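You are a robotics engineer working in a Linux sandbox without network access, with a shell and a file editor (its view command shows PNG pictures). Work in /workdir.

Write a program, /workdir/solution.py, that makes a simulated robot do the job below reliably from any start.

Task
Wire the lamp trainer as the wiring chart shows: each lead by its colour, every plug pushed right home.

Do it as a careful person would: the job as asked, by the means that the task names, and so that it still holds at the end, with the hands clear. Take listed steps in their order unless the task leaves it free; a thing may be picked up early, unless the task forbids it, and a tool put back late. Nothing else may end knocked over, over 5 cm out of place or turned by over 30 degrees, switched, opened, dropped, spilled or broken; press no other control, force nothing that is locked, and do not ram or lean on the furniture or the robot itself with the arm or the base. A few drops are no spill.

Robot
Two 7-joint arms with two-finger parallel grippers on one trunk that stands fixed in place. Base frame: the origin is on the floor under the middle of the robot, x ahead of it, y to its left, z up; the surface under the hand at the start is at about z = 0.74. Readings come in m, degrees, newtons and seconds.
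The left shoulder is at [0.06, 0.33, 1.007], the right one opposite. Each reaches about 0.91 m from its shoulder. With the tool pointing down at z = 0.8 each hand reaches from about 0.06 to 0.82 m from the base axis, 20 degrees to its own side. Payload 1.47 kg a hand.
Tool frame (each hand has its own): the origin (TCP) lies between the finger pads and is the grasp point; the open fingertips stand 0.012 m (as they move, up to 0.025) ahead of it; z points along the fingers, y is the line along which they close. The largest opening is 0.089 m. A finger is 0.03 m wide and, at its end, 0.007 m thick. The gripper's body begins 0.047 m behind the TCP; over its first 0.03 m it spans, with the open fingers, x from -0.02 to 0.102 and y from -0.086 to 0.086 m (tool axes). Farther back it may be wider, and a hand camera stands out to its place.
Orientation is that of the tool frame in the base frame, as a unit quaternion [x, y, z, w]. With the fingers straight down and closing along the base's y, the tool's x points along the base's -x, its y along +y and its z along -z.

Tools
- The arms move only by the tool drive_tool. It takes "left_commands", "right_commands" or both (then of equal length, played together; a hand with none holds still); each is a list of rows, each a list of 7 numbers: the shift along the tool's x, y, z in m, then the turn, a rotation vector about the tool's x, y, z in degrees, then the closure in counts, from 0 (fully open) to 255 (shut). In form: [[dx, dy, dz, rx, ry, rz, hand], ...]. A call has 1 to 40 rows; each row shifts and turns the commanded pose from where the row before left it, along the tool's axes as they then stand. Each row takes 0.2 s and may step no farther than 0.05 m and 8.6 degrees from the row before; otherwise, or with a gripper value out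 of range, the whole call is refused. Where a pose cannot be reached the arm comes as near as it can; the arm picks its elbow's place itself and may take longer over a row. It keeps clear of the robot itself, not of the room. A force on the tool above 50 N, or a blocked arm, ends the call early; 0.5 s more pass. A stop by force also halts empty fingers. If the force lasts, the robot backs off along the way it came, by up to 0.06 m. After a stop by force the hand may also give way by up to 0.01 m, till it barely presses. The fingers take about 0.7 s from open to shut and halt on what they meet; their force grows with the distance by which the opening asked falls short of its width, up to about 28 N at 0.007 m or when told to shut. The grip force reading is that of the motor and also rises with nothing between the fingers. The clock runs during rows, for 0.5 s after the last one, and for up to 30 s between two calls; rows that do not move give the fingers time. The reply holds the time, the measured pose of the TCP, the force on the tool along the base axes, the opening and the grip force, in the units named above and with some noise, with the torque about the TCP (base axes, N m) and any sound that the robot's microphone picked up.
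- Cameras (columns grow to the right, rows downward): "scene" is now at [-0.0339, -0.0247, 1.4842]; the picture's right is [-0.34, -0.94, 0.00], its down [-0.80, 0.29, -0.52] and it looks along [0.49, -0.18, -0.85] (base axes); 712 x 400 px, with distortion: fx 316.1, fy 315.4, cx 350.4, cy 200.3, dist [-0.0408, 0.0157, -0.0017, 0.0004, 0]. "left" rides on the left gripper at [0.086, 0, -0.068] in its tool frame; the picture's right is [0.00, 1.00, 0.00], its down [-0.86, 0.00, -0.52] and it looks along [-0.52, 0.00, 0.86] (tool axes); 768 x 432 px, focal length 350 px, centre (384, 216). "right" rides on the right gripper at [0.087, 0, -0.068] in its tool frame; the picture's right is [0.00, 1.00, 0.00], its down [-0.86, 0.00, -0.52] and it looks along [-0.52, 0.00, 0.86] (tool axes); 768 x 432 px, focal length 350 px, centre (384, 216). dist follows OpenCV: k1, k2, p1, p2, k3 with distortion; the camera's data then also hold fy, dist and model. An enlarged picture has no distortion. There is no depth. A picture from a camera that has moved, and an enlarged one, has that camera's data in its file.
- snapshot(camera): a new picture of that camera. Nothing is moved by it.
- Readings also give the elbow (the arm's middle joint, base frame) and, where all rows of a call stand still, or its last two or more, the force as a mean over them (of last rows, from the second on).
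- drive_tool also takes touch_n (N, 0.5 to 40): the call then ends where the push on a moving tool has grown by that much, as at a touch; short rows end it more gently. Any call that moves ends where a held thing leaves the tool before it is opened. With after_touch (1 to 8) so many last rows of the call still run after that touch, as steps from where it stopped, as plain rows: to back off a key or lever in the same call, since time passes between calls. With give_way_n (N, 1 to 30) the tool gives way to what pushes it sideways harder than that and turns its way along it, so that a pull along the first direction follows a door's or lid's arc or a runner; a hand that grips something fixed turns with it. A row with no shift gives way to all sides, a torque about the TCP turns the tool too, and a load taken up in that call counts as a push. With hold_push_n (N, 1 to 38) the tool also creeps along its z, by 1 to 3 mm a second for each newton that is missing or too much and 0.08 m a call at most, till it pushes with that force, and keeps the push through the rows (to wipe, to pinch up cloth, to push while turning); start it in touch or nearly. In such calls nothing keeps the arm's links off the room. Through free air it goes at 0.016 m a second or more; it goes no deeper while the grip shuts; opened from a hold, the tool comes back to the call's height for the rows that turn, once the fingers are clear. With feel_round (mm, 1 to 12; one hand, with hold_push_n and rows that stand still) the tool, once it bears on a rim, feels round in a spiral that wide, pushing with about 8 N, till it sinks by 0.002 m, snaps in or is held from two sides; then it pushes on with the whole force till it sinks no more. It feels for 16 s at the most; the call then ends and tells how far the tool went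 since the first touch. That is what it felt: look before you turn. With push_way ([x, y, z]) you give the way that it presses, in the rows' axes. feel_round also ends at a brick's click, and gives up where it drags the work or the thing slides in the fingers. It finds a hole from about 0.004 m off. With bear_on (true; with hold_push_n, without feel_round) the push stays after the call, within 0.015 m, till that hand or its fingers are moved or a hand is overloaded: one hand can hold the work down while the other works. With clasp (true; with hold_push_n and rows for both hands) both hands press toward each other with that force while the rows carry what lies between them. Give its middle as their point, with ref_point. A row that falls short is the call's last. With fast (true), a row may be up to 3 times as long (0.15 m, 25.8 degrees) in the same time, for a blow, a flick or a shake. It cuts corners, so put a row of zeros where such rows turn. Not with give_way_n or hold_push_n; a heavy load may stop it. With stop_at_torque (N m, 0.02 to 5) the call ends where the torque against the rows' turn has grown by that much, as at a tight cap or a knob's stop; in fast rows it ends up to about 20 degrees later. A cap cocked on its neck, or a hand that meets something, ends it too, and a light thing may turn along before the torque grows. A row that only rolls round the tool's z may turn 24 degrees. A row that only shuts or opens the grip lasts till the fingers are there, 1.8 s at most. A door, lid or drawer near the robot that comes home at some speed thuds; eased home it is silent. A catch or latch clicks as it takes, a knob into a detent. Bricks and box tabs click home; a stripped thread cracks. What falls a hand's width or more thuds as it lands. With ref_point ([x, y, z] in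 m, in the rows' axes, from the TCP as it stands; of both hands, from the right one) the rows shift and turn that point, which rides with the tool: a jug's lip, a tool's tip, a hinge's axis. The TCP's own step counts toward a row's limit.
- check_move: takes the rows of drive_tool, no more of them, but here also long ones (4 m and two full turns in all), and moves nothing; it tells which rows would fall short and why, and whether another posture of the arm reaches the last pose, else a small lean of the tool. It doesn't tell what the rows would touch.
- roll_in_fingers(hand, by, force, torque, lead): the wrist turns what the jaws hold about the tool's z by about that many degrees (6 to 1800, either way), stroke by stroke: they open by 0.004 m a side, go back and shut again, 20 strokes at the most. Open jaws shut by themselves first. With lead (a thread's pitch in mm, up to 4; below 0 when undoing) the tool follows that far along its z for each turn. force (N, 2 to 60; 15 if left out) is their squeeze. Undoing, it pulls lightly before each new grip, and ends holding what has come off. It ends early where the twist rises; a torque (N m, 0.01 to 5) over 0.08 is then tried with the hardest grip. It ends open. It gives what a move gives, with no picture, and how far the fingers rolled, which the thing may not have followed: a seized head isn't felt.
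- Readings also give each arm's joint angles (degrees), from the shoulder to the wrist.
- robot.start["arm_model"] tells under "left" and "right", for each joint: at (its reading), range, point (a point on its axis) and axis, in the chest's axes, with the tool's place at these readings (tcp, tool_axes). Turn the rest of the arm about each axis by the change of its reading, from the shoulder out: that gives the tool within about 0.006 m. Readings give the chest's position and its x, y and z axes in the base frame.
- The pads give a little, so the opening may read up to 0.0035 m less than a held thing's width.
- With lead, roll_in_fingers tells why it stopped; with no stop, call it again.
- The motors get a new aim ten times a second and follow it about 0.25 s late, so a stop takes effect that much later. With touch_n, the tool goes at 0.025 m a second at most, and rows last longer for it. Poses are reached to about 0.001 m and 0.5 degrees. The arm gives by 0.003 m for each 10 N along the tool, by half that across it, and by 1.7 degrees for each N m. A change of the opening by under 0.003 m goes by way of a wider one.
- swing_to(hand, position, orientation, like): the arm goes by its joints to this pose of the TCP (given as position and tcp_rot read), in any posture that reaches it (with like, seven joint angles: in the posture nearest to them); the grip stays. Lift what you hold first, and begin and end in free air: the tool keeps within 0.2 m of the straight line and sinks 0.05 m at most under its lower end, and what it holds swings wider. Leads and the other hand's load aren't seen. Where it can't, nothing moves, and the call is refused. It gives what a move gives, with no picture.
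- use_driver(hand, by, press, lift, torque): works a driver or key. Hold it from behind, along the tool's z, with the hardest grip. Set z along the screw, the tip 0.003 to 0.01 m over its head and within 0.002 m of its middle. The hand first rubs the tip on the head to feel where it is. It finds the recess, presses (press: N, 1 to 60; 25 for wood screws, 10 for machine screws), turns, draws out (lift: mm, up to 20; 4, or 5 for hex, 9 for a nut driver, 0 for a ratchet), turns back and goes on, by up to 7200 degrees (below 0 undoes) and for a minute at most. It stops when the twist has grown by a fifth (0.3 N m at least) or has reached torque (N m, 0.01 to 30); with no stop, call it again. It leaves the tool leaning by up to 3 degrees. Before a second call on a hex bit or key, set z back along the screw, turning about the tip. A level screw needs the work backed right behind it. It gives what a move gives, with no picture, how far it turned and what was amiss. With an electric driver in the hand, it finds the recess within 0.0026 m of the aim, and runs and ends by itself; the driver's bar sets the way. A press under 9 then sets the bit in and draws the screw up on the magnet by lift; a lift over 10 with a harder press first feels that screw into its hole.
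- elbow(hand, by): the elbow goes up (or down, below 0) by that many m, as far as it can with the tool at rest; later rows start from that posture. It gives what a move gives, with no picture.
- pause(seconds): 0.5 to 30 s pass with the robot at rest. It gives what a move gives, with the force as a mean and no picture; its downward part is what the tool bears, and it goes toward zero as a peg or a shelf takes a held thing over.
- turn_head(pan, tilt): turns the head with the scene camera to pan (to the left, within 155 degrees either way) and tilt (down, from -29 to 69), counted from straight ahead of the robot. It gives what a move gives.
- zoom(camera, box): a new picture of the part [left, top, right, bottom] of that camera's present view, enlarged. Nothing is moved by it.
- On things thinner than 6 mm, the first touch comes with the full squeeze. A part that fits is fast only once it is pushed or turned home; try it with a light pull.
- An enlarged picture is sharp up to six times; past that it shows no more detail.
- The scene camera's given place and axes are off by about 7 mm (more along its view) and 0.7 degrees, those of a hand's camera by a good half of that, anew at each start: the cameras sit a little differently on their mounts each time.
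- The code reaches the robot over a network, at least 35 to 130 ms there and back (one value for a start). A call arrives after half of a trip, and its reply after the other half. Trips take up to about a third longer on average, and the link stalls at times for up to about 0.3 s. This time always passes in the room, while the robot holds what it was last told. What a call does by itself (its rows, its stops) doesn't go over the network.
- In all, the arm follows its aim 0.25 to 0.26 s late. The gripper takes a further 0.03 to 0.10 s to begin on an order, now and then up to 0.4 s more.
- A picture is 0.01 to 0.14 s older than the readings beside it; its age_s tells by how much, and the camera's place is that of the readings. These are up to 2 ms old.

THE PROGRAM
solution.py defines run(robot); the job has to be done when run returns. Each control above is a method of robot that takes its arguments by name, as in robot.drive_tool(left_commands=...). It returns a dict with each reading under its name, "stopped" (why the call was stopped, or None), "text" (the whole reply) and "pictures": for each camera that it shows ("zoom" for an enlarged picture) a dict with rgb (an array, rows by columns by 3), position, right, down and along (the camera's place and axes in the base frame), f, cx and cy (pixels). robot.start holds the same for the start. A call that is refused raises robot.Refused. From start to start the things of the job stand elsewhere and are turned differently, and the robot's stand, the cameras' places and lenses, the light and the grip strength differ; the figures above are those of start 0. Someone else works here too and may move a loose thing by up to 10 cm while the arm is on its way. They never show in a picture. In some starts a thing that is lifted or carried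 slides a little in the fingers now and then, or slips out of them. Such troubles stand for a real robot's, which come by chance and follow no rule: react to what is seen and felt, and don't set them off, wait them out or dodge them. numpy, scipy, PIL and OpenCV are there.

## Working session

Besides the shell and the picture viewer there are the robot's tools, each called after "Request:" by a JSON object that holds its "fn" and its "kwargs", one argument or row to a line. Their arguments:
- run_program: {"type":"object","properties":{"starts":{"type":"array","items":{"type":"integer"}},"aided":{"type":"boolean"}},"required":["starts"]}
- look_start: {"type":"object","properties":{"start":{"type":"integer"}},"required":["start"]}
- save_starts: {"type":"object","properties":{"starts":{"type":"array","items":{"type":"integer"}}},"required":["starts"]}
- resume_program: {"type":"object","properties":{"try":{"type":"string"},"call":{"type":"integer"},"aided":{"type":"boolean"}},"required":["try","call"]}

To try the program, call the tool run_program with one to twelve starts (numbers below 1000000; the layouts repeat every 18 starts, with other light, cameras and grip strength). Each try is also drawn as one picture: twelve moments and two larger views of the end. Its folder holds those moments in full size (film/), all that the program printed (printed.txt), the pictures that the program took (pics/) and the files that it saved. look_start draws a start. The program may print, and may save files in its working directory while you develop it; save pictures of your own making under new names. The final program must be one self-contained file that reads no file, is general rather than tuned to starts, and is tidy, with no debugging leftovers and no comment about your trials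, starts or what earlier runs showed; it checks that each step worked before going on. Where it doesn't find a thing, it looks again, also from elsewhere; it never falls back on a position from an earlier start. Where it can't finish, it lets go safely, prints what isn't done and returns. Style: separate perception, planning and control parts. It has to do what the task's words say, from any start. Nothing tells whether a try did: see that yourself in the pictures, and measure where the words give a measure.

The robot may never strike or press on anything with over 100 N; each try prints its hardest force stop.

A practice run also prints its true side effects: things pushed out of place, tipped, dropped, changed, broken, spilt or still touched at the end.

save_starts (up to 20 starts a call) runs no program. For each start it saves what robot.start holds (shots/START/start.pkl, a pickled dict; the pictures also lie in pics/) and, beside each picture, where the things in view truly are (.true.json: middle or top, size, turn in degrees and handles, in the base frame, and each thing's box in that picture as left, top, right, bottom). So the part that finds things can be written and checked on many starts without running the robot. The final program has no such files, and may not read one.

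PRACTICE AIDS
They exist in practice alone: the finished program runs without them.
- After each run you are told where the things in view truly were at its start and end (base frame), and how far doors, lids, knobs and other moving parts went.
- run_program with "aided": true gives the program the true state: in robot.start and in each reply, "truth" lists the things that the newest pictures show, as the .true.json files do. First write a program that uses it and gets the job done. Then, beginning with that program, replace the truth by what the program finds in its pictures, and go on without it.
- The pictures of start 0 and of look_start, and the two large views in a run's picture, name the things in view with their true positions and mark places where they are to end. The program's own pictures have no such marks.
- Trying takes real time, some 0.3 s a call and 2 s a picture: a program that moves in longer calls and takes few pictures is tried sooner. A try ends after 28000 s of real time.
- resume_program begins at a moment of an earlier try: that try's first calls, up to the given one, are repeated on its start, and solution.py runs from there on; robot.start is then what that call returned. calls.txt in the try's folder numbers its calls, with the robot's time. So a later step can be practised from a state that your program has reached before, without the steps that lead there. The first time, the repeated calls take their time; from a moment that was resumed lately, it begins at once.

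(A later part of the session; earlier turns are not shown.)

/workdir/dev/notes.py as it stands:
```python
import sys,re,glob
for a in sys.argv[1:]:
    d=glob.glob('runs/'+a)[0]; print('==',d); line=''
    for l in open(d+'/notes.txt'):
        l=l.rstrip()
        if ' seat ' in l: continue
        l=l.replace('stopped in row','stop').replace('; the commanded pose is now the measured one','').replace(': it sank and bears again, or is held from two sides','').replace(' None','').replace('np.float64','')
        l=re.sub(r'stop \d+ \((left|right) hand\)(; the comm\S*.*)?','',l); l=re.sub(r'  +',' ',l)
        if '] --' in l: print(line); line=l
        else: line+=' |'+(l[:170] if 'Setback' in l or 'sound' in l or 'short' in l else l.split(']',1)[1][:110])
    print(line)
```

```bash
cd /workdir && python3 dev/notes.py 010_start0 010_start1 010_start4 010_start5 2>&1 | cut -c1-330
```

```text
== runs/010_start0

[32] -- plug in green 6 left ([200, 152], 90, 0.98) [90.0, 12.0, 0.0] t 48.1 | look green [0.5 0.9] 3 0.71 | down [-0. 0.9 2. ] | slide -0.0 0.012 | push 6 True [-0.4 -1.4 -1. ] 
[50] -- plug in blue 5 left ([221, 67], 84, 1.0) [84.0, 12.0, 0.0] t 81.4 | look blue [1.2 0.4] 1 0.79 | down [-0.6 -0.8 -0.8] | slide -0.8 0.0124 | push 5 True [-0.4 -1. 0.6] 
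[66] -- plug in black 4 left ([91, 231], 91, 0.89) [91.0, 12.0, 0.0] t 110.4 | look black [1.5 0.7] 2 0.68 | down [-0. -0.1 1.8] | slide -0.2 0.012 | push 4 True [-0.4 -1.4 -1. ] 
[89] -- plug in yellow 2 left ([188, 211], 96, 1.0) [96.0, 12.0, 0.0] t 149.2 | look yellow [1.5 0.9] 1 0.85 | down [-0.5 1.1 0.5] | slide 1.0 0.0117 | push 2 True [-0.4 -1.1 -0.1] 
[109] -- move yellow 7 right ([-186, 207], -90, 1.0) ([-156, 237], -90, 1.0) [-90.0, 0.0, 13.0] t 183.0 | look yellow [ 1.7 -0.8] 0 0.87 | down [ 0.2 -0.1 -1.3] touch
[126] -- plug in yellow 7 right ([-156, 235], -89, 1.0) [-89.0, 12.0, 0.0] t 207.2 | look yellow [ 1. -0.8] -2 0.89 | down [-1.3 -0.5 0.9] | slide -0.3 0.012 | push 7 True [-0.4 -0.8 -0.8] ; the com
[145] -- move blue 8 right ([-282, 94], -95, 1.0) ([-250, 122], -70, 1.0) [-95.0, 0.0, 8.0] t 239.3 | look blue [ 1.5 -0.3] 0 0.83 | down [-0.3 2.1 0.9]
[162] -- plug in blue 8 right ([-249, 121], -68, 1.0) [-68.0, 12.0, 0.0] t 263.6 | look blue [ 0. -0.6] 0 0.84 | down [ 0.9 0.4 -0.6] touch | slide 0.7 0.0119 | push 8 True [-0.6 0. -0.2] ; the com
[179] -- plug in green 9 right ([-318, 114], -56, 0.99) [-56.0, 12.0, 0.0] t 293.1 | look green [-1.3 -0.8] -1 0.76 | down [ 1.6 -0.9 1.4] | slide 0.5 0.0118 | push 9 True [-0. -0.1 -1.3] ; the com
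[199] -- plug in black 10 right ([-274, 180], -69, 0.94) [-69.0, 12.0, 0.0] t 324.4 | look black [-1.8 -0.1] -5 0.7 | down [ 0.7 -1. -0. ] | slide 0.8 0.0121 | push 10 True [-0.2 -0.3 -0.3] ; the com
[217] -- lay anew red 3 right ([-359, 79], -89, 0.98) ([-184, 218], -120, 1.0) [-89.0, 12.0, 0.0] t 354.4 | look red [-0.7 -0.6] -3 0.84 | down [-0.2 0.4 -0.9] | slide 0.7 0.012 | push 3 True [-0.4 0. -0.2] ; the com
[239] -- plug in red 1 right ([-161, 214], -78, 0.99) [-78.0, 12.0, 0.0] t 410.6 | look red [ 0. -0.8] 0 0.86 | down [-0.5 0.7 -0.5] | slide 0.7 0.0123 | push 1 True [-0.5 -0.4 -0.3] ; the com | Wired as the chart shows.
== runs/010_start1

[32] -- plug in green 6 left ([293, 134], 85, 0.99) [85.0, 12.0, 0.0] t 46.7 | look green [1.3 1.2] 0 0.72 | down [-0.6 -0.2 0.7] | slide 1.5 0.012 | push 6 True [ 0.3 -0.8 -1.1] 
[48] -- move blue 5 left ([266, 43], 81, 0.99) ([278, 117], 81, 1.0) [61.0, 33.0, -13.0] t 78.0 | look blue [2.2 1.2] 1 0.77 | down [ 0.2 -0.6 -0.4] |[55] Setback: the left hand was held up: : the held thing left the tool.
[61] -- move blue 5 left ([268, 36], 73, 0.99) ([289, 108], 73, 1.0) [53.0, 33.0, -13.0] t 99.1 | look blue [0. 1.4] 1 0.77 | down [-0.9 -0.9 -0.3] |[67] Setback: the left hand was held up: : the held thing left the tool.
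[73] -- move blue 5 left ([266, 33], 69, 1.0) ([293, 103], 69, 1.0) [19.0, 20.0, 0.0] t 119.1 | look blue [0.8 1.1] 3 0.79 | down [-0.4 -0.7 0. ]
[88] -- plug in blue 5 left ([303, 96], 36, 0.97) [36.0, 12.0, 0.0] t 141.0 | look blue [-0.8 -0.1] -2 0.78 | down [ 0.1 0.8 -0.6] | slide 0.8 0.0121 | push 5 True [ 0.3 -0.4 0. ] 
[105] -- move black 4 left ([185, 127], 99, 0.84) ([190, 97], 99, 1.0) [99.0, 0.0, 13.0] t 170.2 | look black [1.3 0.7] 3 0.57 | down [ 0.7 -0.4 -0.9]
[121] -- plug in black 4 left ([191, 97], 87, 0.86) [87.0, 12.0, 0.0] t 193.3 | look black [0.7 0.1] 0 0.72 | down [ 0.1 0.8 -0.1] | slide 0.7 0.0117 | push 4 True [ 0.2 -0. 0.2] 
[142] -- plug in yellow 2 left ([207, 161], 78, 1.0) [78.0, 12.0, 0.0] t 227.7 | look yellow [0.2 1.6] 2 0.85 | down [-0.5 -0.2 0.5] | slide 0.3 0.012 | push 2 True [ 0.2 -1.1 -0.6] 
[161] -- plug in yellow 7 right ([-190, 228], -102, 1.0) [-102.0, 12.0, 0.0] t 258.5 | look yellow [ 0.7 -1.4] 0 0.88 | down [ 0.2 -0.2 -0.4] | slide -0.5 0.0119 | push 7 True [ 0.5 -1.2 0.1] ; the com
[178] -- move blue 8 right ([-152, 104], -122, 1.0) ([-194, 95], -72, 1.0) [-122.0, 0.0, 0.0] t 288.3 | look blue [ 1. -0.3] 0 0.82 | down [-0.2 0.4 0.6]
[194] -- plug in blue 8 right ([-194, 96], -93, 1.0) [-93.0, 12.0, 0.0] t 310.6 | look blue [-0.5 -0.8] -2 0.83 | down [ 1.1 -0.6 -0.5] | slide -0.0 0.0123 | push 8 True [ 0.1 -0.6 -0.1] ; the com
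[213] -- move green 9 right ([-193, 155], -113, 1.0) ([-154, 171], -88, 1.0) [32.0, 20.0, -13.0] t 342.1 | look green [ 0.5 -0.3] 2 0.67 | down [ 1.5 -0. -0.1] |[220] Setback: the grip on the green plug is 0.0 m wide.
[227] -- move green 9 right ([-198, 147], -105, 1.0) ([-268, 119], -105, 1.0) [40.0, 20.0, -13.0] t 364.1 | look green [ 0. -0.3] 0 0.69 | down [-0.2 -0.1 0.4] |[232] Setback: the grip on the green plug is 0.0001 m wide.
[240] -- move green 9 right ([-198, 143], -107, 1.0) ([-175, 168], -107, 1.0) [38.0, 20.0, -13.0] t 391.7 | look green [-0. -0.6] 0 0.69 | down [-0.4 0.6 0.2] |[245] Setback: the grip on the green plug is 0.0 m wide.
[253] -- plug in black 10 right ([-251, 202], -95, 0.9) [-95.0, 12.0, 0.0] t 412.6 | look black [-1.3 -0.4] 1 0.67 | down [-0.3 -1.3 0.1] | slide -0.2 0.012 | push 10 True [ 0.5 -0.8 -0. ] ; the com
[271] -- lay anew green 6 right 6 ([-327, 234], -123, 1.0) t 441.3 |[279] sound ['move', 'lay_anew', 'work'] ['heard: pop'] | slide 6.3 0.0122 |[286] Setback: the green plug has slid in the fingers.
[296] -- move green 6 right ([-22, 114], 6, 0.98) ([-74, 184], 6, 1.0) [6.0, 33.0, 8.0] t 503.8 | look green [2.8 1.4] -3 0.71 | down [-0.3 0.5 2.1] touch
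[313] -- plug in green 6 right ([-77, 189], 9, 0.96) [9.0, 12.0, 0.0] t 532.5 | look green [-0. 0.4] -1 0.69 | down [ 0. -0.8 0.4] | slide 0.0 0.0121 | push 6 False [0.5 4.8 1.8] ; the com
[330] -- press home green 6 right t 562.6 | press 6 False [ 0.3 6.5 -2.5]
[343] -- press home green 6 right t 585.0 | press 6 True [ 0.5 0.2 -1.3]
[357] -- plug in green 9 right ([-313, 213], -78, 1.0) [-78.0, 12.0, 0.0] t 605.3 | look green [ 0.5 -0.8] -1 0.68 | down [ 1.6 0.5 -0. ] | slide -0.5 0.0118 | push 9 True [ 0.6 -1.5 -0.2] ; the com |[375] short left hand would fall short: row 9, 10 (row 9: the arm is stretched; short by 0.085 m and 5.0 degrees; another posture 
[376] -- lay anew red 1 left ([259, 151], 100, 0.97) ([-13, 214], -126, 1.0) [100.0, 12.0, 0.0] t 636.3 | look red [2.8 0.6] 1 0.82 | down [-1.2 -0.6 -0. ] | slide 0.0 0.0121 | push 1 True [ 0.2 -0.8 -0.7] 
[398] -- plug in red 3 right ([3, 212], -62, 0.98) [-62.0, 12.0, 0.0] t 691.4 | look red [-1.8 -0.9] -3 0.87 | down [ 0.7 -0.2 -0.2] | slide 0.2 0.0121 | push 3 True [ 0.4 -0.6 0.1] ; the com | Wired as the chart shows.
== runs/010_start4

[32] -- plug in green 6 left ([162, 185], 87, 0.97) [87.0, 12.0, 0.0] t 46.3 | look green [ 2. -0.6] 2 0.72 | down [-1.2 -0.2 -0.9] | slide -1.2 0.012 | push 6 True [ 0.2 -0.5 0.2] 
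[50] -- move blue 5 left ([237, 42], 82, 0.99) ([243, 86], 82, 1.0) [47.0, 33.0, -8.0] t 78.4 | look blue [0.7 0.7] 1 0.76 | down [ 2.8 -0.1 -0.7]
[65] -- plug in blue 5 left ([253, 83], 78, 0.99) [78.0, 12.0, 0.0] t 101.8 | look blue [1. 0.7] 2 0.79 | down [ 0.9 -0.3 0.3] | slide -0.5 0.0121 | push 5 True [-0. -1. -0.7] 
[86] -- plug in black 4 left ([240, 285], 88, 0.96) [88.0, 12.0, 0.0] t 135.4 | look black [-1.3 -1.1] -1 0.76 | down [1.4 0.3 1.9] | slide 0.5 0.0122 | push 4 True [ 0. -0.6 -1. ] 
[108] -- plug in yellow 2 left ([240, 224], 85, 1.0) [85.0, 12.0, 0.0] t 173.7 | look yellow [-0.5 -0.3] 1 0.86 | down [-0.1 0.1 -0.8] touch | slide -0.3 0.0117 | push 2 True [ 0.3 -0.5 0.3] 
[127] -- plug in yellow 7 right ([-172, 248], -102, 1.0) [-102.0, 12.0, 0.0] t 205.3 | look yellow [ 1.7 -1.3] -1 0.88 | down [0.8 0.3 1.5] | slide 0.0 0.0121 | push 7 True [ 0.3 -1.6 -0.8] ; the com
[148] -- plug in blue 8 right ([-179, 102], -99, 1.0) [-99.0, 12.0, 0.0] t 241.1 | look blue [ 0.5 -1.6] -1 0.84 | down [-0.4 1.4 0.8] | slide -0.2 0.012 | push 8 True [-0.4 -1.3 -1. ] ; the com
[166] -- plug in green 9 right ([-329, 175], -68, 0.99) [-68.0, 12.0, 0.0] t 272.1 | look green [ 0.2 -0.8] -2 0.74 | down [ 1. -0.5 0.9] | slide 1.0 0.0118 | push 9 True [ 0.4 -0.7 -1.4] ; the com
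[185] -- plug in black 10 right ([-223, 307], -105, 0.87) [-105.0, 12.0, 0.0] t 303.9 | look black [ 0.3 -0.4] -5 0.55 | down [-0.6 0.8 -0.2] | slide -1.5 0.012 | push 10 True [-0.1 -0.9 -0.5] ; the com
[203] -- lay anew red 1 right ([-334, 243], -110, 1.0) ([-62, 250], -126, 1.0) [-110.0, 12.0, 0.0] t 334.9 | look red [ 2. -0.3] 0 0.81 | down [-0.4 0.3 1.6] | slide 0.5 0.012 | push 1 False [ 0.2 7.1 -1.5]
[226] -- press home red 1 left t 402.9 | press 1 False [ 1. -5.8 3.1]
[238] -- press home red 1 left t 422.1 |[245] Setback: no plug was gripped at socket 1.
[251] -- press home red 1 left t 441.4 | press 1 False [-0.3 7.6 -4.9]
[267] -- plug in red 3 right ([-52, 243], -75, 0.98) [-75.0, 12.0, 0.0] t 463.8 | look red [-0.3 -0.3] 0 0.85 | down [ 0.3 -1.8 0.6] | slide -0.5 0.0119 | push 3 True [ 0.3 -1.2 -0.2] ; the com
[285] -- press home red 1 left t 497.7 | press 1 False [ 3.1 -3.7 3.4]
[299] -- press home red 1 left t 518.3 | press 1 True [ 0.2 1. -2.3] | Wired as the chart shows.
== runs/010_start5

[34] -- plug in green 6 left ([289, 105], 76, 0.99) [76.0, 12.0, 0.0] t 55.2 | look green [-0.5 1.1] 3 0.7 | down [-0.7 -0.6 -0.8] touch | slide -0.8 0.0119 | push 6 True [-0.6 -0.8 0.3] 
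[51] -- move blue 5 left ([303, 56], 79, 1.0) ([311, 101], 79, 1.0) [79.0, 0.0, 0.0] t 85.7 | look blue [1.2 0.7] 0 0.81 | down [ 1.3 -0.9 0.3]
[66] -- plug in blue 5 left ([312, 98], 100, 0.97) [100.0, 12.0, 0.0] t 106.6 | look blue [ 1.5 -0.1] -1 0.78 | down [-0.6 0.2 0.1] | slide -0.3 0.012 | push 5 True [-0.3 -0.8 0.5] 
[85] -- plug in black 4 left ([262, 234], 79, 0.98) [79.0, 12.0, 0.0] t 138.6 | look black [ 1. -0.4] 1 0.74 | down [ 0.8 0.5 -0.1] | slide -0.5 0.0122 | push 4 True [-0.3 -0.3 -0.5] 
[106] -- plug in yellow 2 left ([318, 170], 79, 1.0) [79.0, 12.0, 0.0] t 178.3 | look yellow [-0. 1.1] 2 0.85 | down [ 0.2 0.9 -1. ] | slide -1.0 0.012 | push 2 True [-0.3 -1.1 0.1] 
[125] -- move yellow 7 right ([-127, 247], -92, 1.0) ([-114, 187], -92, 1.0) [-92.0, 0.0, 8.0] t 209.3 | look yellow [1.5 0.1] 0 0.88 | down [-0.1 -0.4 -0.6]
[141] -- move yellow 7 right ([-115, 190], -74, 1.0) ([-138, 215], -74, 1.0) [-74.0, 0.0, 0.0] t 231.1 | look yellow [ 1. -0.3] -1 0.87 | down [-0.5 0.3 -0.3]
[158] -- move yellow 7 right ([-137, 216], -72, 1.0) ([-132, 249], -72, 1.0) [-72.0, 20.0, 0.0] t 253.0 | look yellow [-0.2 -0.6] -2 0.87 | down [-0.5 0.6 -0.5]
[176] -- move blue 8 right ([-200, 77], -128, 1.0) ([-224, 95], -103, 1.0) [32.0, 0.0, 0.0] t 276.4 | look blue [ 1. -0.4] -1 0.76 | down [-0.5 -0.2 -0.6]
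[194] -- move blue 8 right ([-225, 97], -126, 1.0) ([-243, 73], -51, 1.0) [-126.0, 0.0, 8.0] t 301.4 | look blue [1.5 0.4] 0 0.81 | down [ 0.4 0.4 -0.1]
[213] -- move blue 8 right ([-254, 70], -105, 1.0) ([-246, 99], -105, 1.0) [-105.0, 0.0, 0.0] t 327.9 | look blue [1.2 0.2] 0 0.82 | down [ 0.8 0.7 -0.1]
[229] -- plug in blue 8 right ([-246, 98], -114, 1.0) [-114.0, 12.0, 0.0] t 348.8 | look blue [1. 0.4] -1 0.82 | down [ 0.7 0.9 -0.6] | slide 0.8 0.012 | push 8 True [-0.7 -0.2 -0.2] ; the com
[250] -- plug in green 9 right ([-191, 191], -48, 0.99) [-48.0, 12.0, 0.0] t 383.5 | look green [-0.2 -0.3] -1 0.75 | down [ 0. -0.6 0.4] | slide 1.8 0.0121 | push 9 True [ 0. 0.4 -0.6] ; the com
[267] -- plug in yellow 7 right ([-134, 254], -86, 1.0) [-86.0, 12.0, 0.0] t 412.5 | look yellow [1.7 0.4] -1 0.88 | down [ 0.3 1.2 -0.4] | slide 0.5 0.0119 | push 7 True [-0.6 -0. 0.1] ; the com
[286] -- plug in black 10 right ([-197, 306], -95, 0.92) [-95.0, 12.0, 0.0] t 444.4 | look black [0.3 0.6] -6 0.7 | down [ 0.9 -0.2 -0.9] touch | slide 0.5 0.012 | push 10 True [-0.4 -0.3 0.2] ; the com
[306] -- lay anew red 3 right ([-267, 160], -98, 1.0) ([-164, 250], -126, 1.0) [-98.0, 12.0, 0.0] t 477.5 | look red [0.7 0.2] -1 0.84 | down [-0.8 -0.3 -0. ] | slide 0.5 0.012 | push 3 True [-0.4 -0.3 -0.2] ; the com
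[327] -- plug in red 1 right ([-151, 248], -86, 0.99) [-86.0, 12.0, 0.0] t 531.4 | look red [-0.3 0.2] 1 0.86 | down [0.7 0.2 0.4] | slide 1.3 0.0118 | push 1 True [-0.2 0.6 -0.2] ; the com | Wired as the chart shows.
```

```bash
cd /workdir && python3 dev/notes.py 010_start6 010_start7 010_start8 010_start9 2>&1 | cut -c1-300
```

```text
== runs/010_start6

[33] -- plug in green 6 left ([221, 155], 85, 0.99) [85.0, 12.0, 0.0] t 45.9 | look green [ 0. -0.1] 0 0.72 | down [-0.6 -1.4 -0.8] | slide 0.0 0.0122 | push 6 True [ 0.3 -0.8 -0.4] 
[52] -- plug in blue 5 left ([253, 92], 83, 1.0) [83.0, 12.0, 0.0] t 77.5 | look blue [-0.8 0.2] 1 0.78 | down [-1. 0.3 -0.3] | slide 0.0 0.0118 | push 5 True [ 0.3 -0.1 -0.3] 
[71] -- plug in black 4 left ([216, 256], 83, 0.88) [83.0, 12.0, 0.0] t 108.6 | look black [-1.2 -1.9] 2 0.71 | down [-0.8 0.9 0.4] | slide -0.2 0.0118 | push 4 True [ 0.2 -0.3 -1.2] 
[91] -- plug in yellow 2 left ([194, 201], 83, 1.0) [83.0, 12.0, 0.0] t 140.5 | look yellow [0.2 0.2] 0 0.85 | down [0.7 0.4 0.9] | slide 1.3 0.0121 | push 2 True [ 0.2 0.2 -1.4] 
[109] -- move yellow 7 right ([-175, 254], -101, 1.0) ([-184, 210], -76, 1.0) [-101.0, 20.0, -8.0] t 170.6 | look yellow [ 1. -0.3] 0 0.89 | down [-1.3 1.9 -1.1] touch
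[126] -- plug in yellow 7 right ([-182, 213], -89, 1.0) [-89.0, 12.0, 0.0] t 193.3 | look yellow [1.7 0.1] 1 0.88 | down [ 0.6 -1.5 0.9] | slide -0.3 0.0119 | push 7 True [ 0.1 -1. -1.2] ; the com
[146] -- plug in blue 8 right ([-280, 132], -68, 1.0) [-68.0, 12.0, 0.0] t 225.8 | look blue [ 1. -0.3] -1 0.83 | down [-0. -0.7 -1.3] | slide 0.2 0.0119 | push 8 True [ 0.3 -0.6 -0.3] ; the com
[164] -- plug in green 9 right ([-295, 187], -56, 0.98) [-56.0, 12.0, 0.0] t 254.6 | look green [ 0. -0.6] -1 0.75 | down [ 1.8 -1.2 -0.9] | slide -0.3 0.0119 | push 9 True [ 0.4 -1. -0.2] ; the com
[183] -- plug in black 10 right ([-237, 291], -110, 0.93) [-110.0, 12.0, 0.0] t 285.1 | look black [-0.2 1.9] 1 0.64 | down [-0. -1.3 0.2] | slide -1.0 0.012 | push 10 True [-0.2 -1.5 -0.5] ; the com
[201] -- move red 1 right ([-317, 62], -86, 1.0) ([-319, 92], -86, 1.0) [-86.0, 0.0, 0.0] t 314.4 | look red [ 1.5 -0.6] -2 0.84 | down [ 0.9 -1.5 0.2]
[216] -- lay anew red 3 right ([-315, 91], -85, 1.0) ([-174, 234], -123, 1.0) [-85.0, 12.0, 0.0] t 334.1 | look red [ 0.8 -0.6] -2 0.85 | down [0.4 0.4 1.3] | slide 0.8 0.012 | push 3 True [ 0.3 -0.6 -1.4] ; the com
[240] -- plug in red 1 right ([-161, 229], -80, 0.99) [-80.0, 12.0, 0.0] t 390.9 | look red [ 0. -0.3] 0 0.85 | down [-0.2 0.3 -0.3] | slide 0.5 0.012 | push 1 True [ 0.5 -0.5 0. ] ; the com | Wired as the chart shows.
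== runs/010_start7

[32] -- plug in green 6 left ([304, 188], 87, 0.99) [87.0, 12.0, 0.0] t 45.3 | look green [0.5 0.7] 1 0.72 | down [0.8 0.2 0.5] | slide 0.5 0.012 | push 6 True [-0.4 -0.5 -0.6] 
[49] -- plug in blue 5 left ([173, 108], 89, 0.99) [89.0, 12.0, 0.0] t 76.7 | look blue [0.8 0.9] -1 0.8 | down [-1.4 0.2 0.7] | slide 2.5 0.0122 | push 5 True [-0.6 -0.3 -1.2] 
[67] -- plug in black 4 left ([293, 266], 89, 0.96) [89.0, 12.0, 0.0] t 107.8 | look black [ 0.2 -0.4] 2 0.74 | down [ 0.6 -0.3 1.2] | slide 0.3 0.0119 | push 4 True [-0.3 -0.2 -0.8] 
[85] -- plug in yellow 2 left ([173, 224], 87, 1.0) [87.0, 12.0, 0.0] t 137.9 | look yellow [0.5 0.9] 0 0.85 | down [-0.4 0.9 0. ] | slide 0.5 0.012 | push 2 True [-0.3 -0.4 -0.4] 
[103] -- move yellow 7 right ([-188, 189], -85, 1.0) ([-159, 206], -60, 1.0) [-85.0, 20.0, 13.0] t 167.3 | look yellow [ 0.7 -0.3] -2 0.88 | down [-0.6 0.6 -0.7]
[119] -- plug in yellow 7 right ([-158, 209], -78, 1.0) [-78.0, 12.0, 0.0] t 189.7 | look yellow [0.7 0.4] 0 0.88 | down [-0.8 -0.7 0. ] | slide -0.0 0.0121 | push 7 True [-0.8 0.8 -0.8] ; the com
[137] -- plug in blue 8 right ([-309, 122], -102, 1.0) [-102.0, 12.0, 0.0] t 225.8 | look blue [1. 0.4] -2 0.78 | down [ 0.7 -0.2 0.6] | slide 0.2 0.0118 | push 8 True [-0.9 0.3 -0.7] ; the com
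[154] -- plug in green 9 right ([-171, 237], -67, 0.99) [-67.0, 12.0, 0.0] t 256.0 | look green [1. 0.2] 0 0.76 | down [-0.1 1. 0.5] touch | slide -0.3 0.0118 | push 9 True [ 0.1 -0.6 -0.8] ; the com
[174] -- plug in black 10 right ([-188, 258], -76, 0.95) [-76.0, 12.0, 0.0] t 289.9 | look black [-0.2 1.2] -1 0.68 | down [ 0.7 -1. 0. ] | slide -0.8 0.0118 | push 10 True [-0.4 -0.6 -0.2] ; the com
[193] -- lay anew red 3 left ([253, 136], 84, 0.98) ([-164, 250], -126, 1.0) [84.0, 12.0, 0.0] t 320.8 | look red [1.3 0.9] 1 0.83 | down [-1. 0.7 0.2] | slide 1.0 0.012 | push 3 True [-0.2 -0.3 -1.3] 
[218] -- plug in red 1 right ([-166, 253], -91, 1.0) [-91.0, 12.0, 0.0] t 384.5 | look red [1.5 0.9] 1 0.86 | down [ 0.1 -0.1 1.4] | slide -0.2 0.0123 | push 1 True [-0.2 -0.2 -0.6] ; the com | Wired as the chart shows.
== runs/010_start8

[32] -- plug in green 6 left ([253, 135], 90, 0.99) [90.0, 12.0, 0.0] t 46.1 | look green [0.5 0.2] 1 0.73 | down [ 0.6 0.5 -0.4] | slide 0.2 0.0121 | push 6 True [-0.2 -0.3 0.1] 
[50] -- move blue 5 left ([239, 47], 87, 1.0) ([257, 121], 87, 1.0) [67.0, 33.0, -13.0] t 78.7 | look blue [ 1.5 -0.1] 2 0.76 | down [-1.6 0.3 -0.8] |[57] Setback: the left hand was held up: : the held thing left the tool.
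[63] -- move blue 5 left ([240, 45], 77, 1.0) ([260, 133], 102, 1.0) [77.0, 33.0, -13.0] t 98.9 | look blue [1.2 0.2] 1 0.76 | down [ 0.8 -0.5 0.7]
[78] -- plug in blue 5 left ([261, 131], 101, 0.99) [101.0, 12.0, 0.0] t 123.4 | look blue [-0. -0.6] 1 0.79 | down [-0.2 -0.1 -0.5] | slide -0.3 0.0121 | push 5 True [ 0.1 -0.7 0.1] 
[96] -- plug in black 4 left ([233, 220], 90, 0.98) [90.0, 12.0, 0.0] t 155.4 | look black [-0.5 -0.8] 0 0.77 | down [ 0.9 0.4 -0.1] | slide -0.5 0.0119 | push 4 True [-0.1 -0.7 0.2] 
[117] -- plug in yellow 2 left ([231, 164], 87, 1.0) [87.0, 12.0, 0.0] t 190.8 | look yellow [1.2 0.7] 2 0.86 | down [ 0. 0.4 -0.3] | slide 0.3 0.012 | push 2 True [-0. -0. 0.1] 
[136] -- plug in yellow 7 right ([-197, 173], -87, 1.0) [-87.0, 12.0, 0.0] t 222.8 | look yellow [ 0.5 -1.4] -1 0.88 | down [1.6 0.7 1.3] touch | slide -0.2 0.012 | push 7 True [-0.2 -0.8 -0.6] ; the com |[152] short right hand would fall short: row 4, 5 (row 4: joint 2, 7 at its end (1 is at the sh
[154] -- move blue 8 right ([-213, 62], -112, 1.0) ([-280, 138], -112, 1.0) [33.0, 20.0, 0.0] t 249.9 | look blue [ 1.2 -0.9] -2 0.75 | down [0.3 1. 0.2]
[172] -- move blue 8 right ([-290, 118], -109, 1.0) ([-314, 95], -109, 1.0) [-109.0, 33.0, 0.0] t 273.6 | look blue [ 0.2 -1.1] -3 0.83 | down [-1.1 1.1 -0.1]
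[189] -- plug in blue 8 right ([-311, 96], -106, 1.0) [-106.0, 12.0, 0.0] t 298.3 | look blue [ 1.5 -0.9] 0 0.83 | down [-0.3 -0.3 1.2] | slide 0.5 0.012 | push 8 True [-0.3 0.1 -0.4] ; the com
[210] -- plug in green 9 right ([-258, 141], -60, 0.99) [-60.0, 12.0, 0.0] t 332.8 | look green [-1.5 -0.8] -1 0.75 | down [ 0.1 -0.7 -0.8] | slide 0.5 0.0119 | push 9 True [0.1 0.2 0.2] ; the com
[228] -- plug in black 10 right ([-245, 216], -87, 0.98) [-87.0, 12.0, 0.0] t 362.4 | look black [-0.7 -0.1] 1 0.65 | down [-0.1 -0.7 0.9] | slide 0.2 0.0121 | push 10 True [0.1 0.2 0. ] ; the com |[246] short left hand would fall short: row 9, 10 (row 9: the arm is stretched; short by 0.073 m and 5
[247] -- lay anew red 1 left ([234, 91], 89, 0.97) ([-56, 183], -117, 1.0) [89.0, 12.0, 0.0] t 393.2 | look red [ 2. -0.1] 1 0.83 | down [-1. 0. -0.1] | slide 0.3 0.0118 | push 1 True [-0.1 -0.7 -0.1] 
[267] -- move red 3 right ([-51, 180], -79, 0.99) ([-57, 210], -104, 1.0) [-79.0, 20.0, 0.0] t 445.7 | look red [ 1.5 -0.6] -3 0.84 | down [0.2 0. 0. ]
[283] -- plug in red 3 right ([-57, 205], -87, 1.0) [-87.0, 12.0, 0.0] t 468.1 | look red [ 0.7 -0.6] 0 0.86 | down [-1.5 0.3 0.6] | slide 0.8 0.0118 | push 3 True [-0.1 0.2 -0.1] ; the com | Wired as the chart shows.
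== runs/010_start9

[31] -- plug in green 6 left ([204, 161], 90, 0.93) [90.0, 12.0, 0.0] t 47.7 | look green [-0.2 1.4] 2 0.72 | down [-0.8 0.2 -1.1] | slide 0.0 0.0121 | push 6 True [-0.4 -0.5 0. ] 
[49] -- plug in blue 5 left ([212, 83], 86, 0.99) [86.0, 12.0, 0.0] t 81.9 | look blue [-0.5 0.7] 2 0.8 | down [-0.5 1.6 -1.2] | slide 0.3 0.0121 | push 5 True [-0.2 -0.5 -0.2] 
[68] -- move black 4 left ([199, 258], 87, 0.79) ([229, 256], 87, 1.0) [87.0, 0.0, 13.0] t 116.2 | look black [ 0.5 -2.3] -1 0.72 | down [ 0. -1. -0.5]
[84] -- plug in black 4 left ([230, 256], 84, 0.83) [84.0, 12.0, 0.0] t 139.8 | look black [-1.5 -1.1] 3 0.71 | down [-0.8 1. -0.6] | slide 0.3 0.012 | push 4 True [-0.4 -0.4 -0.3] 
[103] -- plug in yellow 2 left ([228, 207], 86, 1.0) [86.0, 12.0, 0.0] t 173.1 | look yellow [0.2 1.4] 0 0.85 | down [-0.2 -0.7 0.4] | slide 0.0 0.0119 | push 2 True [-0.6 -1.1 -1.2] 
[124] -- move yellow 7 right ([-178, 237], -100, 1.0) ([-159, 173], -100, 1.0) [-100.0, 0.0, 13.0] t 208.8 | look yellow [ 0.5 -1.6] 0 0.87 | down [0.9 0.1 0.9]
[140] -- plug in yellow 7 right ([-159, 172], -94, 0.99) [-94.0, 12.0, 0.0] t 233.0 | look yellow [ 1.7 -0.3] 0 0.88 | down [-0.7 -0.7 0.4] | slide -0.5 0.0119 | push 7 True [-0.3 -1.2 -1.1] ; the com
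[160] -- plug in blue 8 right ([-295, 96], -87, 1.0) [-87.0, 12.0, 0.0] t 267.3 | look blue [ 0.2 -1.1] -3 0.84 | down [-0.9 -0.4 -0.1] | slide 1.3 0.012 | push 8 True [-0.4 -0.7 -0.8] ; the com
[179] -- plug in green 9 right ([-296, 131], -51, 0.98) [-51.0, 12.0, 0.0] t 301.1 | look green [-1.8 -0.6] 1 0.75 | down [1.6 0. 0.9] | slide 0.8 0.0121 | push 9 True [ 0.2 -0.2 -1.6] ; the com
[200] -- plug in black 10 right ([-238, 283], -91, 0.83) [-91.0, 12.0, 0.0] t 341.1 | look black [-1. -0.6] -10 0.58 | down [-0.1 0.4 0.6] | slide 0.3 0.012 | push 10 True [-0.4 -1. -1.3] ; the com
[218] -- move red 1 right ([-310, 19], -84, 1.0) ([-330, 62], -59, 1.0) [-84.0, 0.0, 8.0] t 373.7 | look red [ 0.5 -0.8] -3 0.86 |[220] Setback: the red plug lies otherwise than it seemed.
[226] -- move red 1 right ([-311, 19], -87, 0.86) ([-328, 63], -62, 1.0) [-267.0, 0.0, 0.0] t 384.4 | look red [-0.8 0.2] 0 0.84 | down [-0.4 -0.6 0.2]
[242] -- lay anew red 3 right ([-333, 63], -67, 0.98) ([-174, 234], -123, 1.0) [-67.0, 12.0, 0.0] t 414.3 | look red [-1.2 -0.6] -3 0.83 | down [ 0.7 0.4 -0.1] | slide 0.8 0.0119 | push 3 True [-0.3 -0.3 -1. ] ; the com
[263] -- plug in red 1 right ([-150, 232], -79, 1.0) [-79.0, 12.0, 0.0] t 469.1 | look red [ 0.7 -1.1] 0 0.85 | down [1. 0.8 0.8] | slide 0.3 0.0122 | push 1 True [-0.4 -1.4 -1.3] ; the com | Wired as the chart shows.
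```

```bash
cd /workdir && python3 dev/notes.py 010_start10 010_start11 010_start13 010_start14 2>&1 | cut -c1-300
```

```text
== runs/010_start10

[34] -- plug in green 6 left ([115, 193], 95, 0.98) [95.0, 12.0, 0.0] t 51.3 | look green [ 1.5 -0.3] 2 0.7 | down [-1.8 -0.7 0.3] | slide 0.8 0.0118 | push 6 True [ 0.4 0.5 -0.1] 
[53] -- plug in blue 5 left ([207, 120], 96, 0.99) [96.0, 12.0, 0.0] t 84.9 | look blue [ 1.3 -0.1] 2 0.78 | down [-1.7 -0.8 0.3] | slide 0.5 0.0119 | push 5 True [ 0.2 0.1 -0.3] 
[72] -- plug in black 4 left ([174, 265], 95, 0.84) [95.0, 12.0, 0.0] t 117.6 | look black [ 3.2 -0.6] 3 0.68 | down [-1.5 -0.1 -0.3] | slide -0.2 0.0119 | push 4 True [ 0.3 -0.4 0.1] 
[92] -- plug in yellow 2 left ([213, 236], 96, 1.0) [96.0, 12.0, 0.0] t 151.4 | look yellow [ 1.2 -1.1] 1 0.85 | down [1.5 0. 0.2] | slide 0.5 0.0121 | push 2 True [ 0.1 -0.6 -0.1] 
[115] -- move yellow 7 right ([-207, 186], -88, 1.0) ([-206, 141], -88, 1.0) [-88.0, 20.0, 0.0] t 196.6 | look yellow [ 0.7 -1.3] 0 0.88 | down [ 0.6 0.1 -0.8]
[131] -- move yellow 7 right ([-200, 140], -84, 1.0) ([-188, 172], -84, 1.0) [-84.0, 20.0, 0.0] t 220.9 | look yellow [ 1.5 -2.1] -2 0.88 | down [ 0.3 -0.7 -0.8]
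[148] -- move yellow 7 right ([-188, 173], -85, 1.0) ([-156, 145], -85, 1.0) [-85.0, 20.0, 0.0] t 245.0 | look yellow [ 0.7 -1.6] 0 0.87 | down [ 0.2 1.6 -0.8]
[166] -- plug in yellow 7 right ([-155, 143], -84, 1.0) [-84.0, 12.0, 0.0] t 271.6 | look yellow [ 1. -1.6] 0 0.89 | down [-2.5 0.2 1.5] | slide 0.5 0.0119 | push 7 True [ 0.1 -0.1 0. ] ; the com
[187] -- move blue 8 right ([-269, 51], -94, 1.0) ([-343, 71], -94, 1.0) [-274.0, 20.0, 0.0] t 307.1 | look blue [ 2. -1.6] -1 0.8 | down [ 0. -1.3 1.2]
[203] -- plug in blue 8 right ([-343, 70], -93, 1.0) [-93.0, 12.0, 0.0] t 339.8 | look blue [ 1.5 -1.4] 1 0.82 | down [ 0.7 1.4 -0.3] | slide 0.0 0.0118 | push 8 True [ 0. -0.5 0.1] ; the com
[223] -- plug in green 9 right ([-348, 132], -73, 0.99) [-73.0, 12.0, 0.0] t 375.0 | look green [-0.5 -1.8] -1 0.74 | down [ 2.5 1.1 -0.9] | slide -0.5 0.0118 | push 9 True [ 0.2 -0.2 0.3] ; the com
[244] -- plug in black 10 right ([-269, 205], -87, 0.92) [-87.0, 12.0, 0.0] t 410.3 | look black [-0.5 -1.6] -4 0.64 | down [-0.5 0. -0.8] touch | slide 0.0 0.012 | push 10 True [ 0.3 0.3 -0.2] ; the com |[264] short right hand would fall short: row 13, 14, 15 (row 13: the arm would meet the other a
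[265] -- lay anew red 3 right ([-258, 97], -81, 1.0) ([-184, 218], -120, 1.0) [-81.0, 12.0, 0.0] t 444.1 | look red [-0.8 -1.6] -1 0.85 | down [-0.4 -0.2 1.9] | slide 0.3 0.0124 | push 3 True [ 0.5 -0.4 -0.7] ; the com |[289] short right hand would fall short: row 7, 8, 9 (row 7: the arm would meet 
[290] -- plug in red 1 left ([-172, 212], -78, 0.99) [282.0, 12.0, 0.0] t 501.9 | look red [ 0. -1.6] -1 0.86 | down [ 0.2 -0.1 0.3] | slide -0.7 0.0124 | push 1 True [ 0.2 -1.8 -0. ]  | Wired as the chart shows.
== runs/010_start11

[33] -- plug in green 6 left ([165, 238], 102, 0.98) [102.0, 12.0, 0.0] t 54.0 | look green [ 2.5 -1.3] 1 0.72 | down [-0.1 0.6 1. ] | slide 0.5 0.012 | push 6 True [ 0.1 -0.3 -1.5] 
[50] -- plug in blue 5 left ([212, 151], 96, 0.99) [96.0, 12.0, 0.0] t 84.9 | look blue [ 0. -0.1] 2 0.79 | down [-0.3 -0.6 -0.5] | slide 0.3 0.012 | push 5 True [ 0.1 -0.4 -0.6] 
[70] -- plug in black 4 left ([31, 306], 108, 0.88) [108.0, 12.0, 0.0] t 117.3 | look black [ 3.8 -3.3] -4 0.72 | down [-0.6 -0. 0.6] | slide 0.0 0.012 | push 4 True [-0.1 -0.2 -0.9] 
[87] -- plug in yellow 2 left ([132, 275], 102, 1.0) [102.0, 12.0, 0.0] t 148.4 | look yellow [ 1. -0.6] 0 0.86 | down [ 0.4 -1. -0.4] | slide 0.3 0.0121 | push 2 True [ 0.2 -0.8 -0.8] 
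[105] -- move yellow 7 right ([-198, 201], -84, 1.0) ([-191, 141], -84, 1.0) [-84.0, 20.0, 13.0] t 179.4 | look yellow [ 0.7 -1.1] -3 0.87 | down [0.7 1. 0.1] |[112] Setback: the right hand was held up: : the held thing left the tool.
[119] -- move yellow 7 right ([-192, 199], -85, 1.0) ([-173, 156], -85, 1.0) [-85.0, 20.0, 0.0] t 200.3 | look yellow [ 1.5 -0.3] 0 0.88 | down [-0.5 -0.5 0.1]
[135] -- move yellow 7 right ([-174, 157], -81, 1.0) ([-199, 122], -81, 1.0) [-81.0, 0.0, 0.0] t 223.2 | look yellow [ 0.2 -0.6] 0 0.89 | down [ 0.1 0.2 -0.4]
[151] -- plug in yellow 7 right ([-198, 121], -76, 1.0) [-76.0, 12.0, 0.0] t 246.2 | look yellow [ 0.2 -0.9] -1 0.88 | down [0.4 0.6 0. ] | slide 0.3 0.0119 | push 7 True [ 0.1 -0.2 -0.3] ; the com
[169] -- move blue 8 right ([-286, 74], -90, 1.0) ([-256, 104], -65, 1.0) [-90.0, 0.0, 13.0] t 277.0 | look blue [ 0.2 -1.1] -1 0.82 | down [-0.6 -0.9 0.6]
[185] -- plug in blue 8 right ([-256, 105], -63, 1.0) [-63.0, 12.0, 0.0] t 299.3 | look blue [-0.7 -1.3] -2 0.83 | down [ 0.3 -0.4 -0.4] | slide 0.5 0.012 | push 8 True [ 0.2 0.3 -0.2] ; the com
[203] -- plug in green 9 right ([-311, 117], -52, 0.99) [-52.0, 12.0, 0.0] t 329.2 | look green [-1. -1.4] -3 0.75 | down [-0.6 0.6 -0.4] | slide 0.5 0.0117 | push 9 True [ 0.1 -0.3 -0.6] ; the com
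[220] -- move black 10 right ([-274, 206], -82, 0.87) ([-270, 176], -82, 1.0) [-82.0, 20.0, 0.0] t 357.0 | look black [-1.2 -1.6] -8 0.63 | down [-0.7 0.9 0.8]
[236] -- plug in black 10 right ([-273, 177], -76, 0.87) [-76.0, 12.0, 0.0] t 378.8 | look black [-1.5 0.1] -5 0.67 | down [ 0.5 0.9 -1.1] | slide 0.8 0.012 | push 10 True [-0.1 0.1 -0.4] ; the com |[257] short right hand would fall short: row 12, 13, 14, 15 (row 12: the arm is stretched; short by 0
[258] -- lay anew red 3 right ([-373, 28], -69, 1.0) ([-184, 218], -120, 1.0) [-69.0, 12.0, 0.0] t 411.6 | look red [-0.2 -1.1] -1 0.8 | down [-0.3 -0.2 -0.3] | slide -1.0 0.012 | push 3 False [ 0.2 5.3 -0.5]
[281] -- press home red 3 left t 482.9 | press 3 True [ 0.3 0.6 -1.1]
[297] -- move red 1 right ([-165, 211], -76, 0.99) ([-176, 254], -76, 1.0) [-76.0, 33.0, 0.0] t 505.2 | look red [ 0.5 -1.1] -2 0.86 | down [-0.3 -1.2 0.6] |[312] short right hand would fall short: row 7, 8, 9 (row 7: the arm is stretched; short by 0.088 m and 16.0 degrees; no clear posture reaches 
[313] -- plug in red 1 left ([-176, 254], -76, 0.99) [284.0, 12.0, 0.0] t 527.0 | look red [ 1. -1.1] -3 0.85 | down [-1.2 -1.1 0.3] | slide 0.8 0.0118 | push 1 True [ 0.2 -0.5 -1. ]  | Wired as the chart shows.
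== runs/010_start13

[32] -- plug in green 6 left ([133, 244], 97, 0.98) [97.0, 12.0, 0.0] t 45.9 | look green [-0.3 0.7] 1 0.72 | down [-2.1 0.5 1. ] | slide -0.2 0.0122 | push 6 True [-0. -0.1 -0.6] 
[47] -- plug in blue 5 left ([238, 153], 100, 0.99) [100.0, 12.0, 0.0] t 73.1 | look blue [-0.8 0.4] 1 0.79 | down [1.4 0.5 0.1] | slide 0.8 0.012 | push 5 True [ 0.1 -0.1 -0.3] 
[65] -- plug in black 4 left ([126, 326], 97, 0.86) [97.0, 12.0, 0.0] t 103.7 | look black [-2.8 -0.9] 2 0.71 | down [ 1.7 0.8 -0.4] | slide 0.0 0.0117 | push 4 True [ 0.2 -0.7 -0.3] 
[86] -- plug in yellow 2 left ([199, 288], 100, 1.0) [100.0, 12.0, 0.0] t 137.1 | look yellow [-2. 0.9] 1 0.86 | down [1. 2.6 1.3] | slide 0.0 0.012 | push 2 True [ 0.2 -0.8 -0.5] 
[105] -- move yellow 7 right ([-194, 217], -99, 1.0) ([-184, 185], -74, 1.0) [-99.0, 20.0, -8.0] t 168.3 | look yellow [ 1.7 -1.1] -1 0.88 | down [-1.8 -1.8 0.9]
[122] -- plug in yellow 7 right ([-182, 184], -77, 1.0) [-77.0, 12.0, 0.0] t 192.4 | look yellow [ 1. -0.8] 0 0.89 | down [-0.8 -1.4 0.5] |[131] Setback: the right hand was held up: : the held thing left the tool.
[138] -- plug in yellow 7 right ([-189, 180], -90, 1.0) [-90.0, 12.0, 0.0] t 214.4 | look yellow [ 0.5 -0.1] 0 0.88 | down [ 0.8 0.4 -0.5] | slide 0.5 0.0118 | push 7 True [ 0.2 -0.3 0.1] ; the com
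[156] -- move blue 8 right ([-270, 42], -60, 1.0) ([-272, 76], -60, 1.0) [-40.0, 33.0, 0.0] t 244.8 | look blue [-0.5 -0.6] -1 0.81 | down [-1.4 1.3 -0.3]
[174] -- plug in blue 8 right ([-271, 77], -38, 0.99) [-38.0, 12.0, 0.0] t 268.1 | look blue [-1.3 -0.3] -1 0.84 | down [0.4 0.3 0.3] | slide 1.3 0.012 | push 8 True [-0.1 -0.2 -0.3] ; the com
[197] -- plug in green 9 right ([-346, 168], -69, 1.0) [-69.0, 12.0, 0.0] t 303.9 | look green [ 0.2 -0.9] -2 0.75 | down [-0.2 0.1 -0.6] | slide 0.3 0.0121 | push 9 True [ 0.3 -1. -0.4] ; the com
[217] -- plug in black 10 right ([-260, 248], -98, 0.88) [-98.0, 12.0, 0.0] t 335.9 | look black [-0.5 -0.6] -5 0.68 | down [-0. -0.7 -1. ] | slide -0.2 0.012 | push 10 True [-0.1 -0.1 -0.5] ; the com |[238] short right hand would fall short: row 13, 14, 15 (row 13: the arm is stretched; short by 0.
[239] -- lay anew red 3 right ([-283, 130], -68, 0.99) ([-174, 234], -123, 1.0) [-68.0, 12.0, 0.0] t 372.6 | look red [-1.3 -0.3] -2 0.86 | down [ 0.9 -0.6 0.2] | slide 0.0 0.0119 | push 3 True [ 0.2 -0.6 -0.1] ; the com
[262] -- move red 1 right ([-160, 231], -81, 0.98) ([-164, 261], -106, 1.0) [-81.0, 0.0, 0.0] t 428.0 | look red [0.5 0.2] 0 0.86 | down [-2.5 0.3 0.5]
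[277] -- move red 1 right ([-163, 263], -101, 0.99) ([-169, 234], -101, 1.0) [-101.0, 0.0, 0.0] t 449.0 | look red [ 0.5 -0.1] -1 0.86 | down [-0.7 -0.3 -0.2]
[294] -- move red 1 right ([-168, 233], -93, 1.0) ([-200, 205], -93, 1.0) [-93.0, 0.0, 0.0] t 471.9 | look red [ 1. -0.6] -1 0.86 | down [ 0.6 1.3 -0.8]
[311] -- lay anew red 1 left 3 ([-62, 250], -126, 1.0) t 493.8 |[319] sound ['move', 'lay_anew', 'work'] ['heard: pop'] | slide 0.8 0.0122 | push 1 True [ 0.2 0.8 -0.7] 
[335] -- move red 3 right ([-32, 237], -75, 0.99) ([-10, 212], -75, 1.0) [-75.0, 0.0, 0.0] t 552.9 | look red [ 1. -1.1] -2 0.86 | down [0.1 1.1 0.6]
[351] -- plug in red 3 right ([-6, 212], -68, 0.98) [-68.0, 12.0, 0.0] t 575.5 | look red [ 1.7 -1.1] -2 0.86 | down [-1.3 1.9 -1.1] | slide 0.0 0.0119 | push 3 True [ 0.2 -0.3 0.4] ; the com | Wired as the chart shows.
== runs/010_start14

[32] -- plug in green 6 left ([240, 65], 71, 0.99) [71.0, 12.0, 0.0] t 47.0 | look green [ 0. -0.1] -1 0.72 | down [ 0.4 -1.3 -0.6] | slide 1.3 0.0121 | push 6 True [ 0.6 0. -0.6] 
[51] -- plug in blue 5 left ([252, 115], 80, 1.0) [80.0, 12.0, 0.0] t 79.0 | look blue [0.7 0.4] 1 0.79 | down [ 0.2 -0.1 0.4] | slide 0.0 0.012 | push 5 True [ 0.7 -0.8 -0.7] 
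[71] -- plug in black 4 left ([219, 260], 89, 0.98) [89.0, 12.0, 0.0] t 111.7 | look black [ 2.8 -1.3] -1 0.74 | down [-0.6 0.1 1.1] | slide 1.0 0.0119 | push 4 True [ 0.6 -0.2 -0.5] 
[91] -- plug in yellow 2 left ([146, 200], 90, 1.0) [90.0, 12.0, 0.0] t 146.2 | look yellow [0.7 0.4] 0 0.85 | down [-0.2 -0.2 1. ] | slide 0.0 0.0122 | push 2 True [ 0.7 -0.8 -0.7] 
[110] -- move yellow 7 right ([-200, 189], -91, 1.0) ([-217, 100], -91, 1.0) [-91.0, 33.0, -8.0] t 177.6 | look yellow [ 0.3 -0.6] -1 0.87 | down [-0. -0.8 -0.4]
[127] -- plug in yellow 7 right ([-216, 98], -81, 1.0) [-81.0, 12.0, 0.0] t 202.3 | look yellow [ 0. -1.3] -1 0.88 | down [-1.3 -0.4 -0. ] | slide -0.7 0.012 | push 7 True [ 0.6 -1. -0.2] ; the com
[148] -- plug in blue 8 right ([-244, 119], -66, 1.0) [-66.0, 12.0, 0.0] t 236.4 | look blue [ 0. -0.4] -1 0.83 | down [0.6 0.7 0.4] | slide -0.2 0.0122 | push 8 True [ 0.6 -0.8 0.1] ; the com
[165] -- move green 9 right ([-187, 208], -91, 1.0) ([-216, 238], -91, 1.0) [-91.0, 20.0, 8.0] t 266.3 | look green [-0.8 -1.1] -3 0.75 | down [ 0.6 0.2 -0.4]
[183] -- plug in green 9 right ([-216, 236], -93, 0.99) [-93.0, 12.0, 0.0] t 291.5 | look green [-0. -0.8] -2 0.76 | down [ 0.8 -0.2 -0.4] | slide 0.0 0.0119 | push 9 True [ 0.9 -1.2 -0.6] ; the com
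[202] -- plug in black 10 right ([-242, 276], -96, 0.93) [-96.0, 12.0, 0.0] t 330.4 | look black [-1.5 -0.1] -6 0.64 | down [-0.1 -0.4 -0.3] | slide -1.0 0.0121 | push 10 True [ 0.6 -1.4 -0.3] ; the com
[222] -- lay anew red 3 right ([-293, 207], -102, 0.99) ([-164, 250], -126, 1.0) [-102.0, 12.0, 0.0] t 363.0 | look red [ 0.2 -0.6] 2 0.86 | down [ 0.1 -0.3 0.9] | slide 0.5 0.0118 | push 3 True [ 0.6 -1.2 -0.8] ; the com
[243] -- move red 1 right ([-138, 176], -70, 0.99) ([-148, 204], -70, 1.0) [-70.0, 0.0, 13.0] t 420.8 | look red [-0. -0.8] -1 0.85 | down [ 0.6 0.1 -0. ]
[258] -- plug in red 1 right ([-151, 202], -69, 0.98) [-69.0, 12.0, 0.0] t 441.2 | look red [-1.5 -1.6] -2 0.85 | down [ 0.5 0.4 -0.1] | slide -0.2 0.012 | push 1 True [ 0.6 -1.1 0.1] ; the com | Wired as the chart shows.
```

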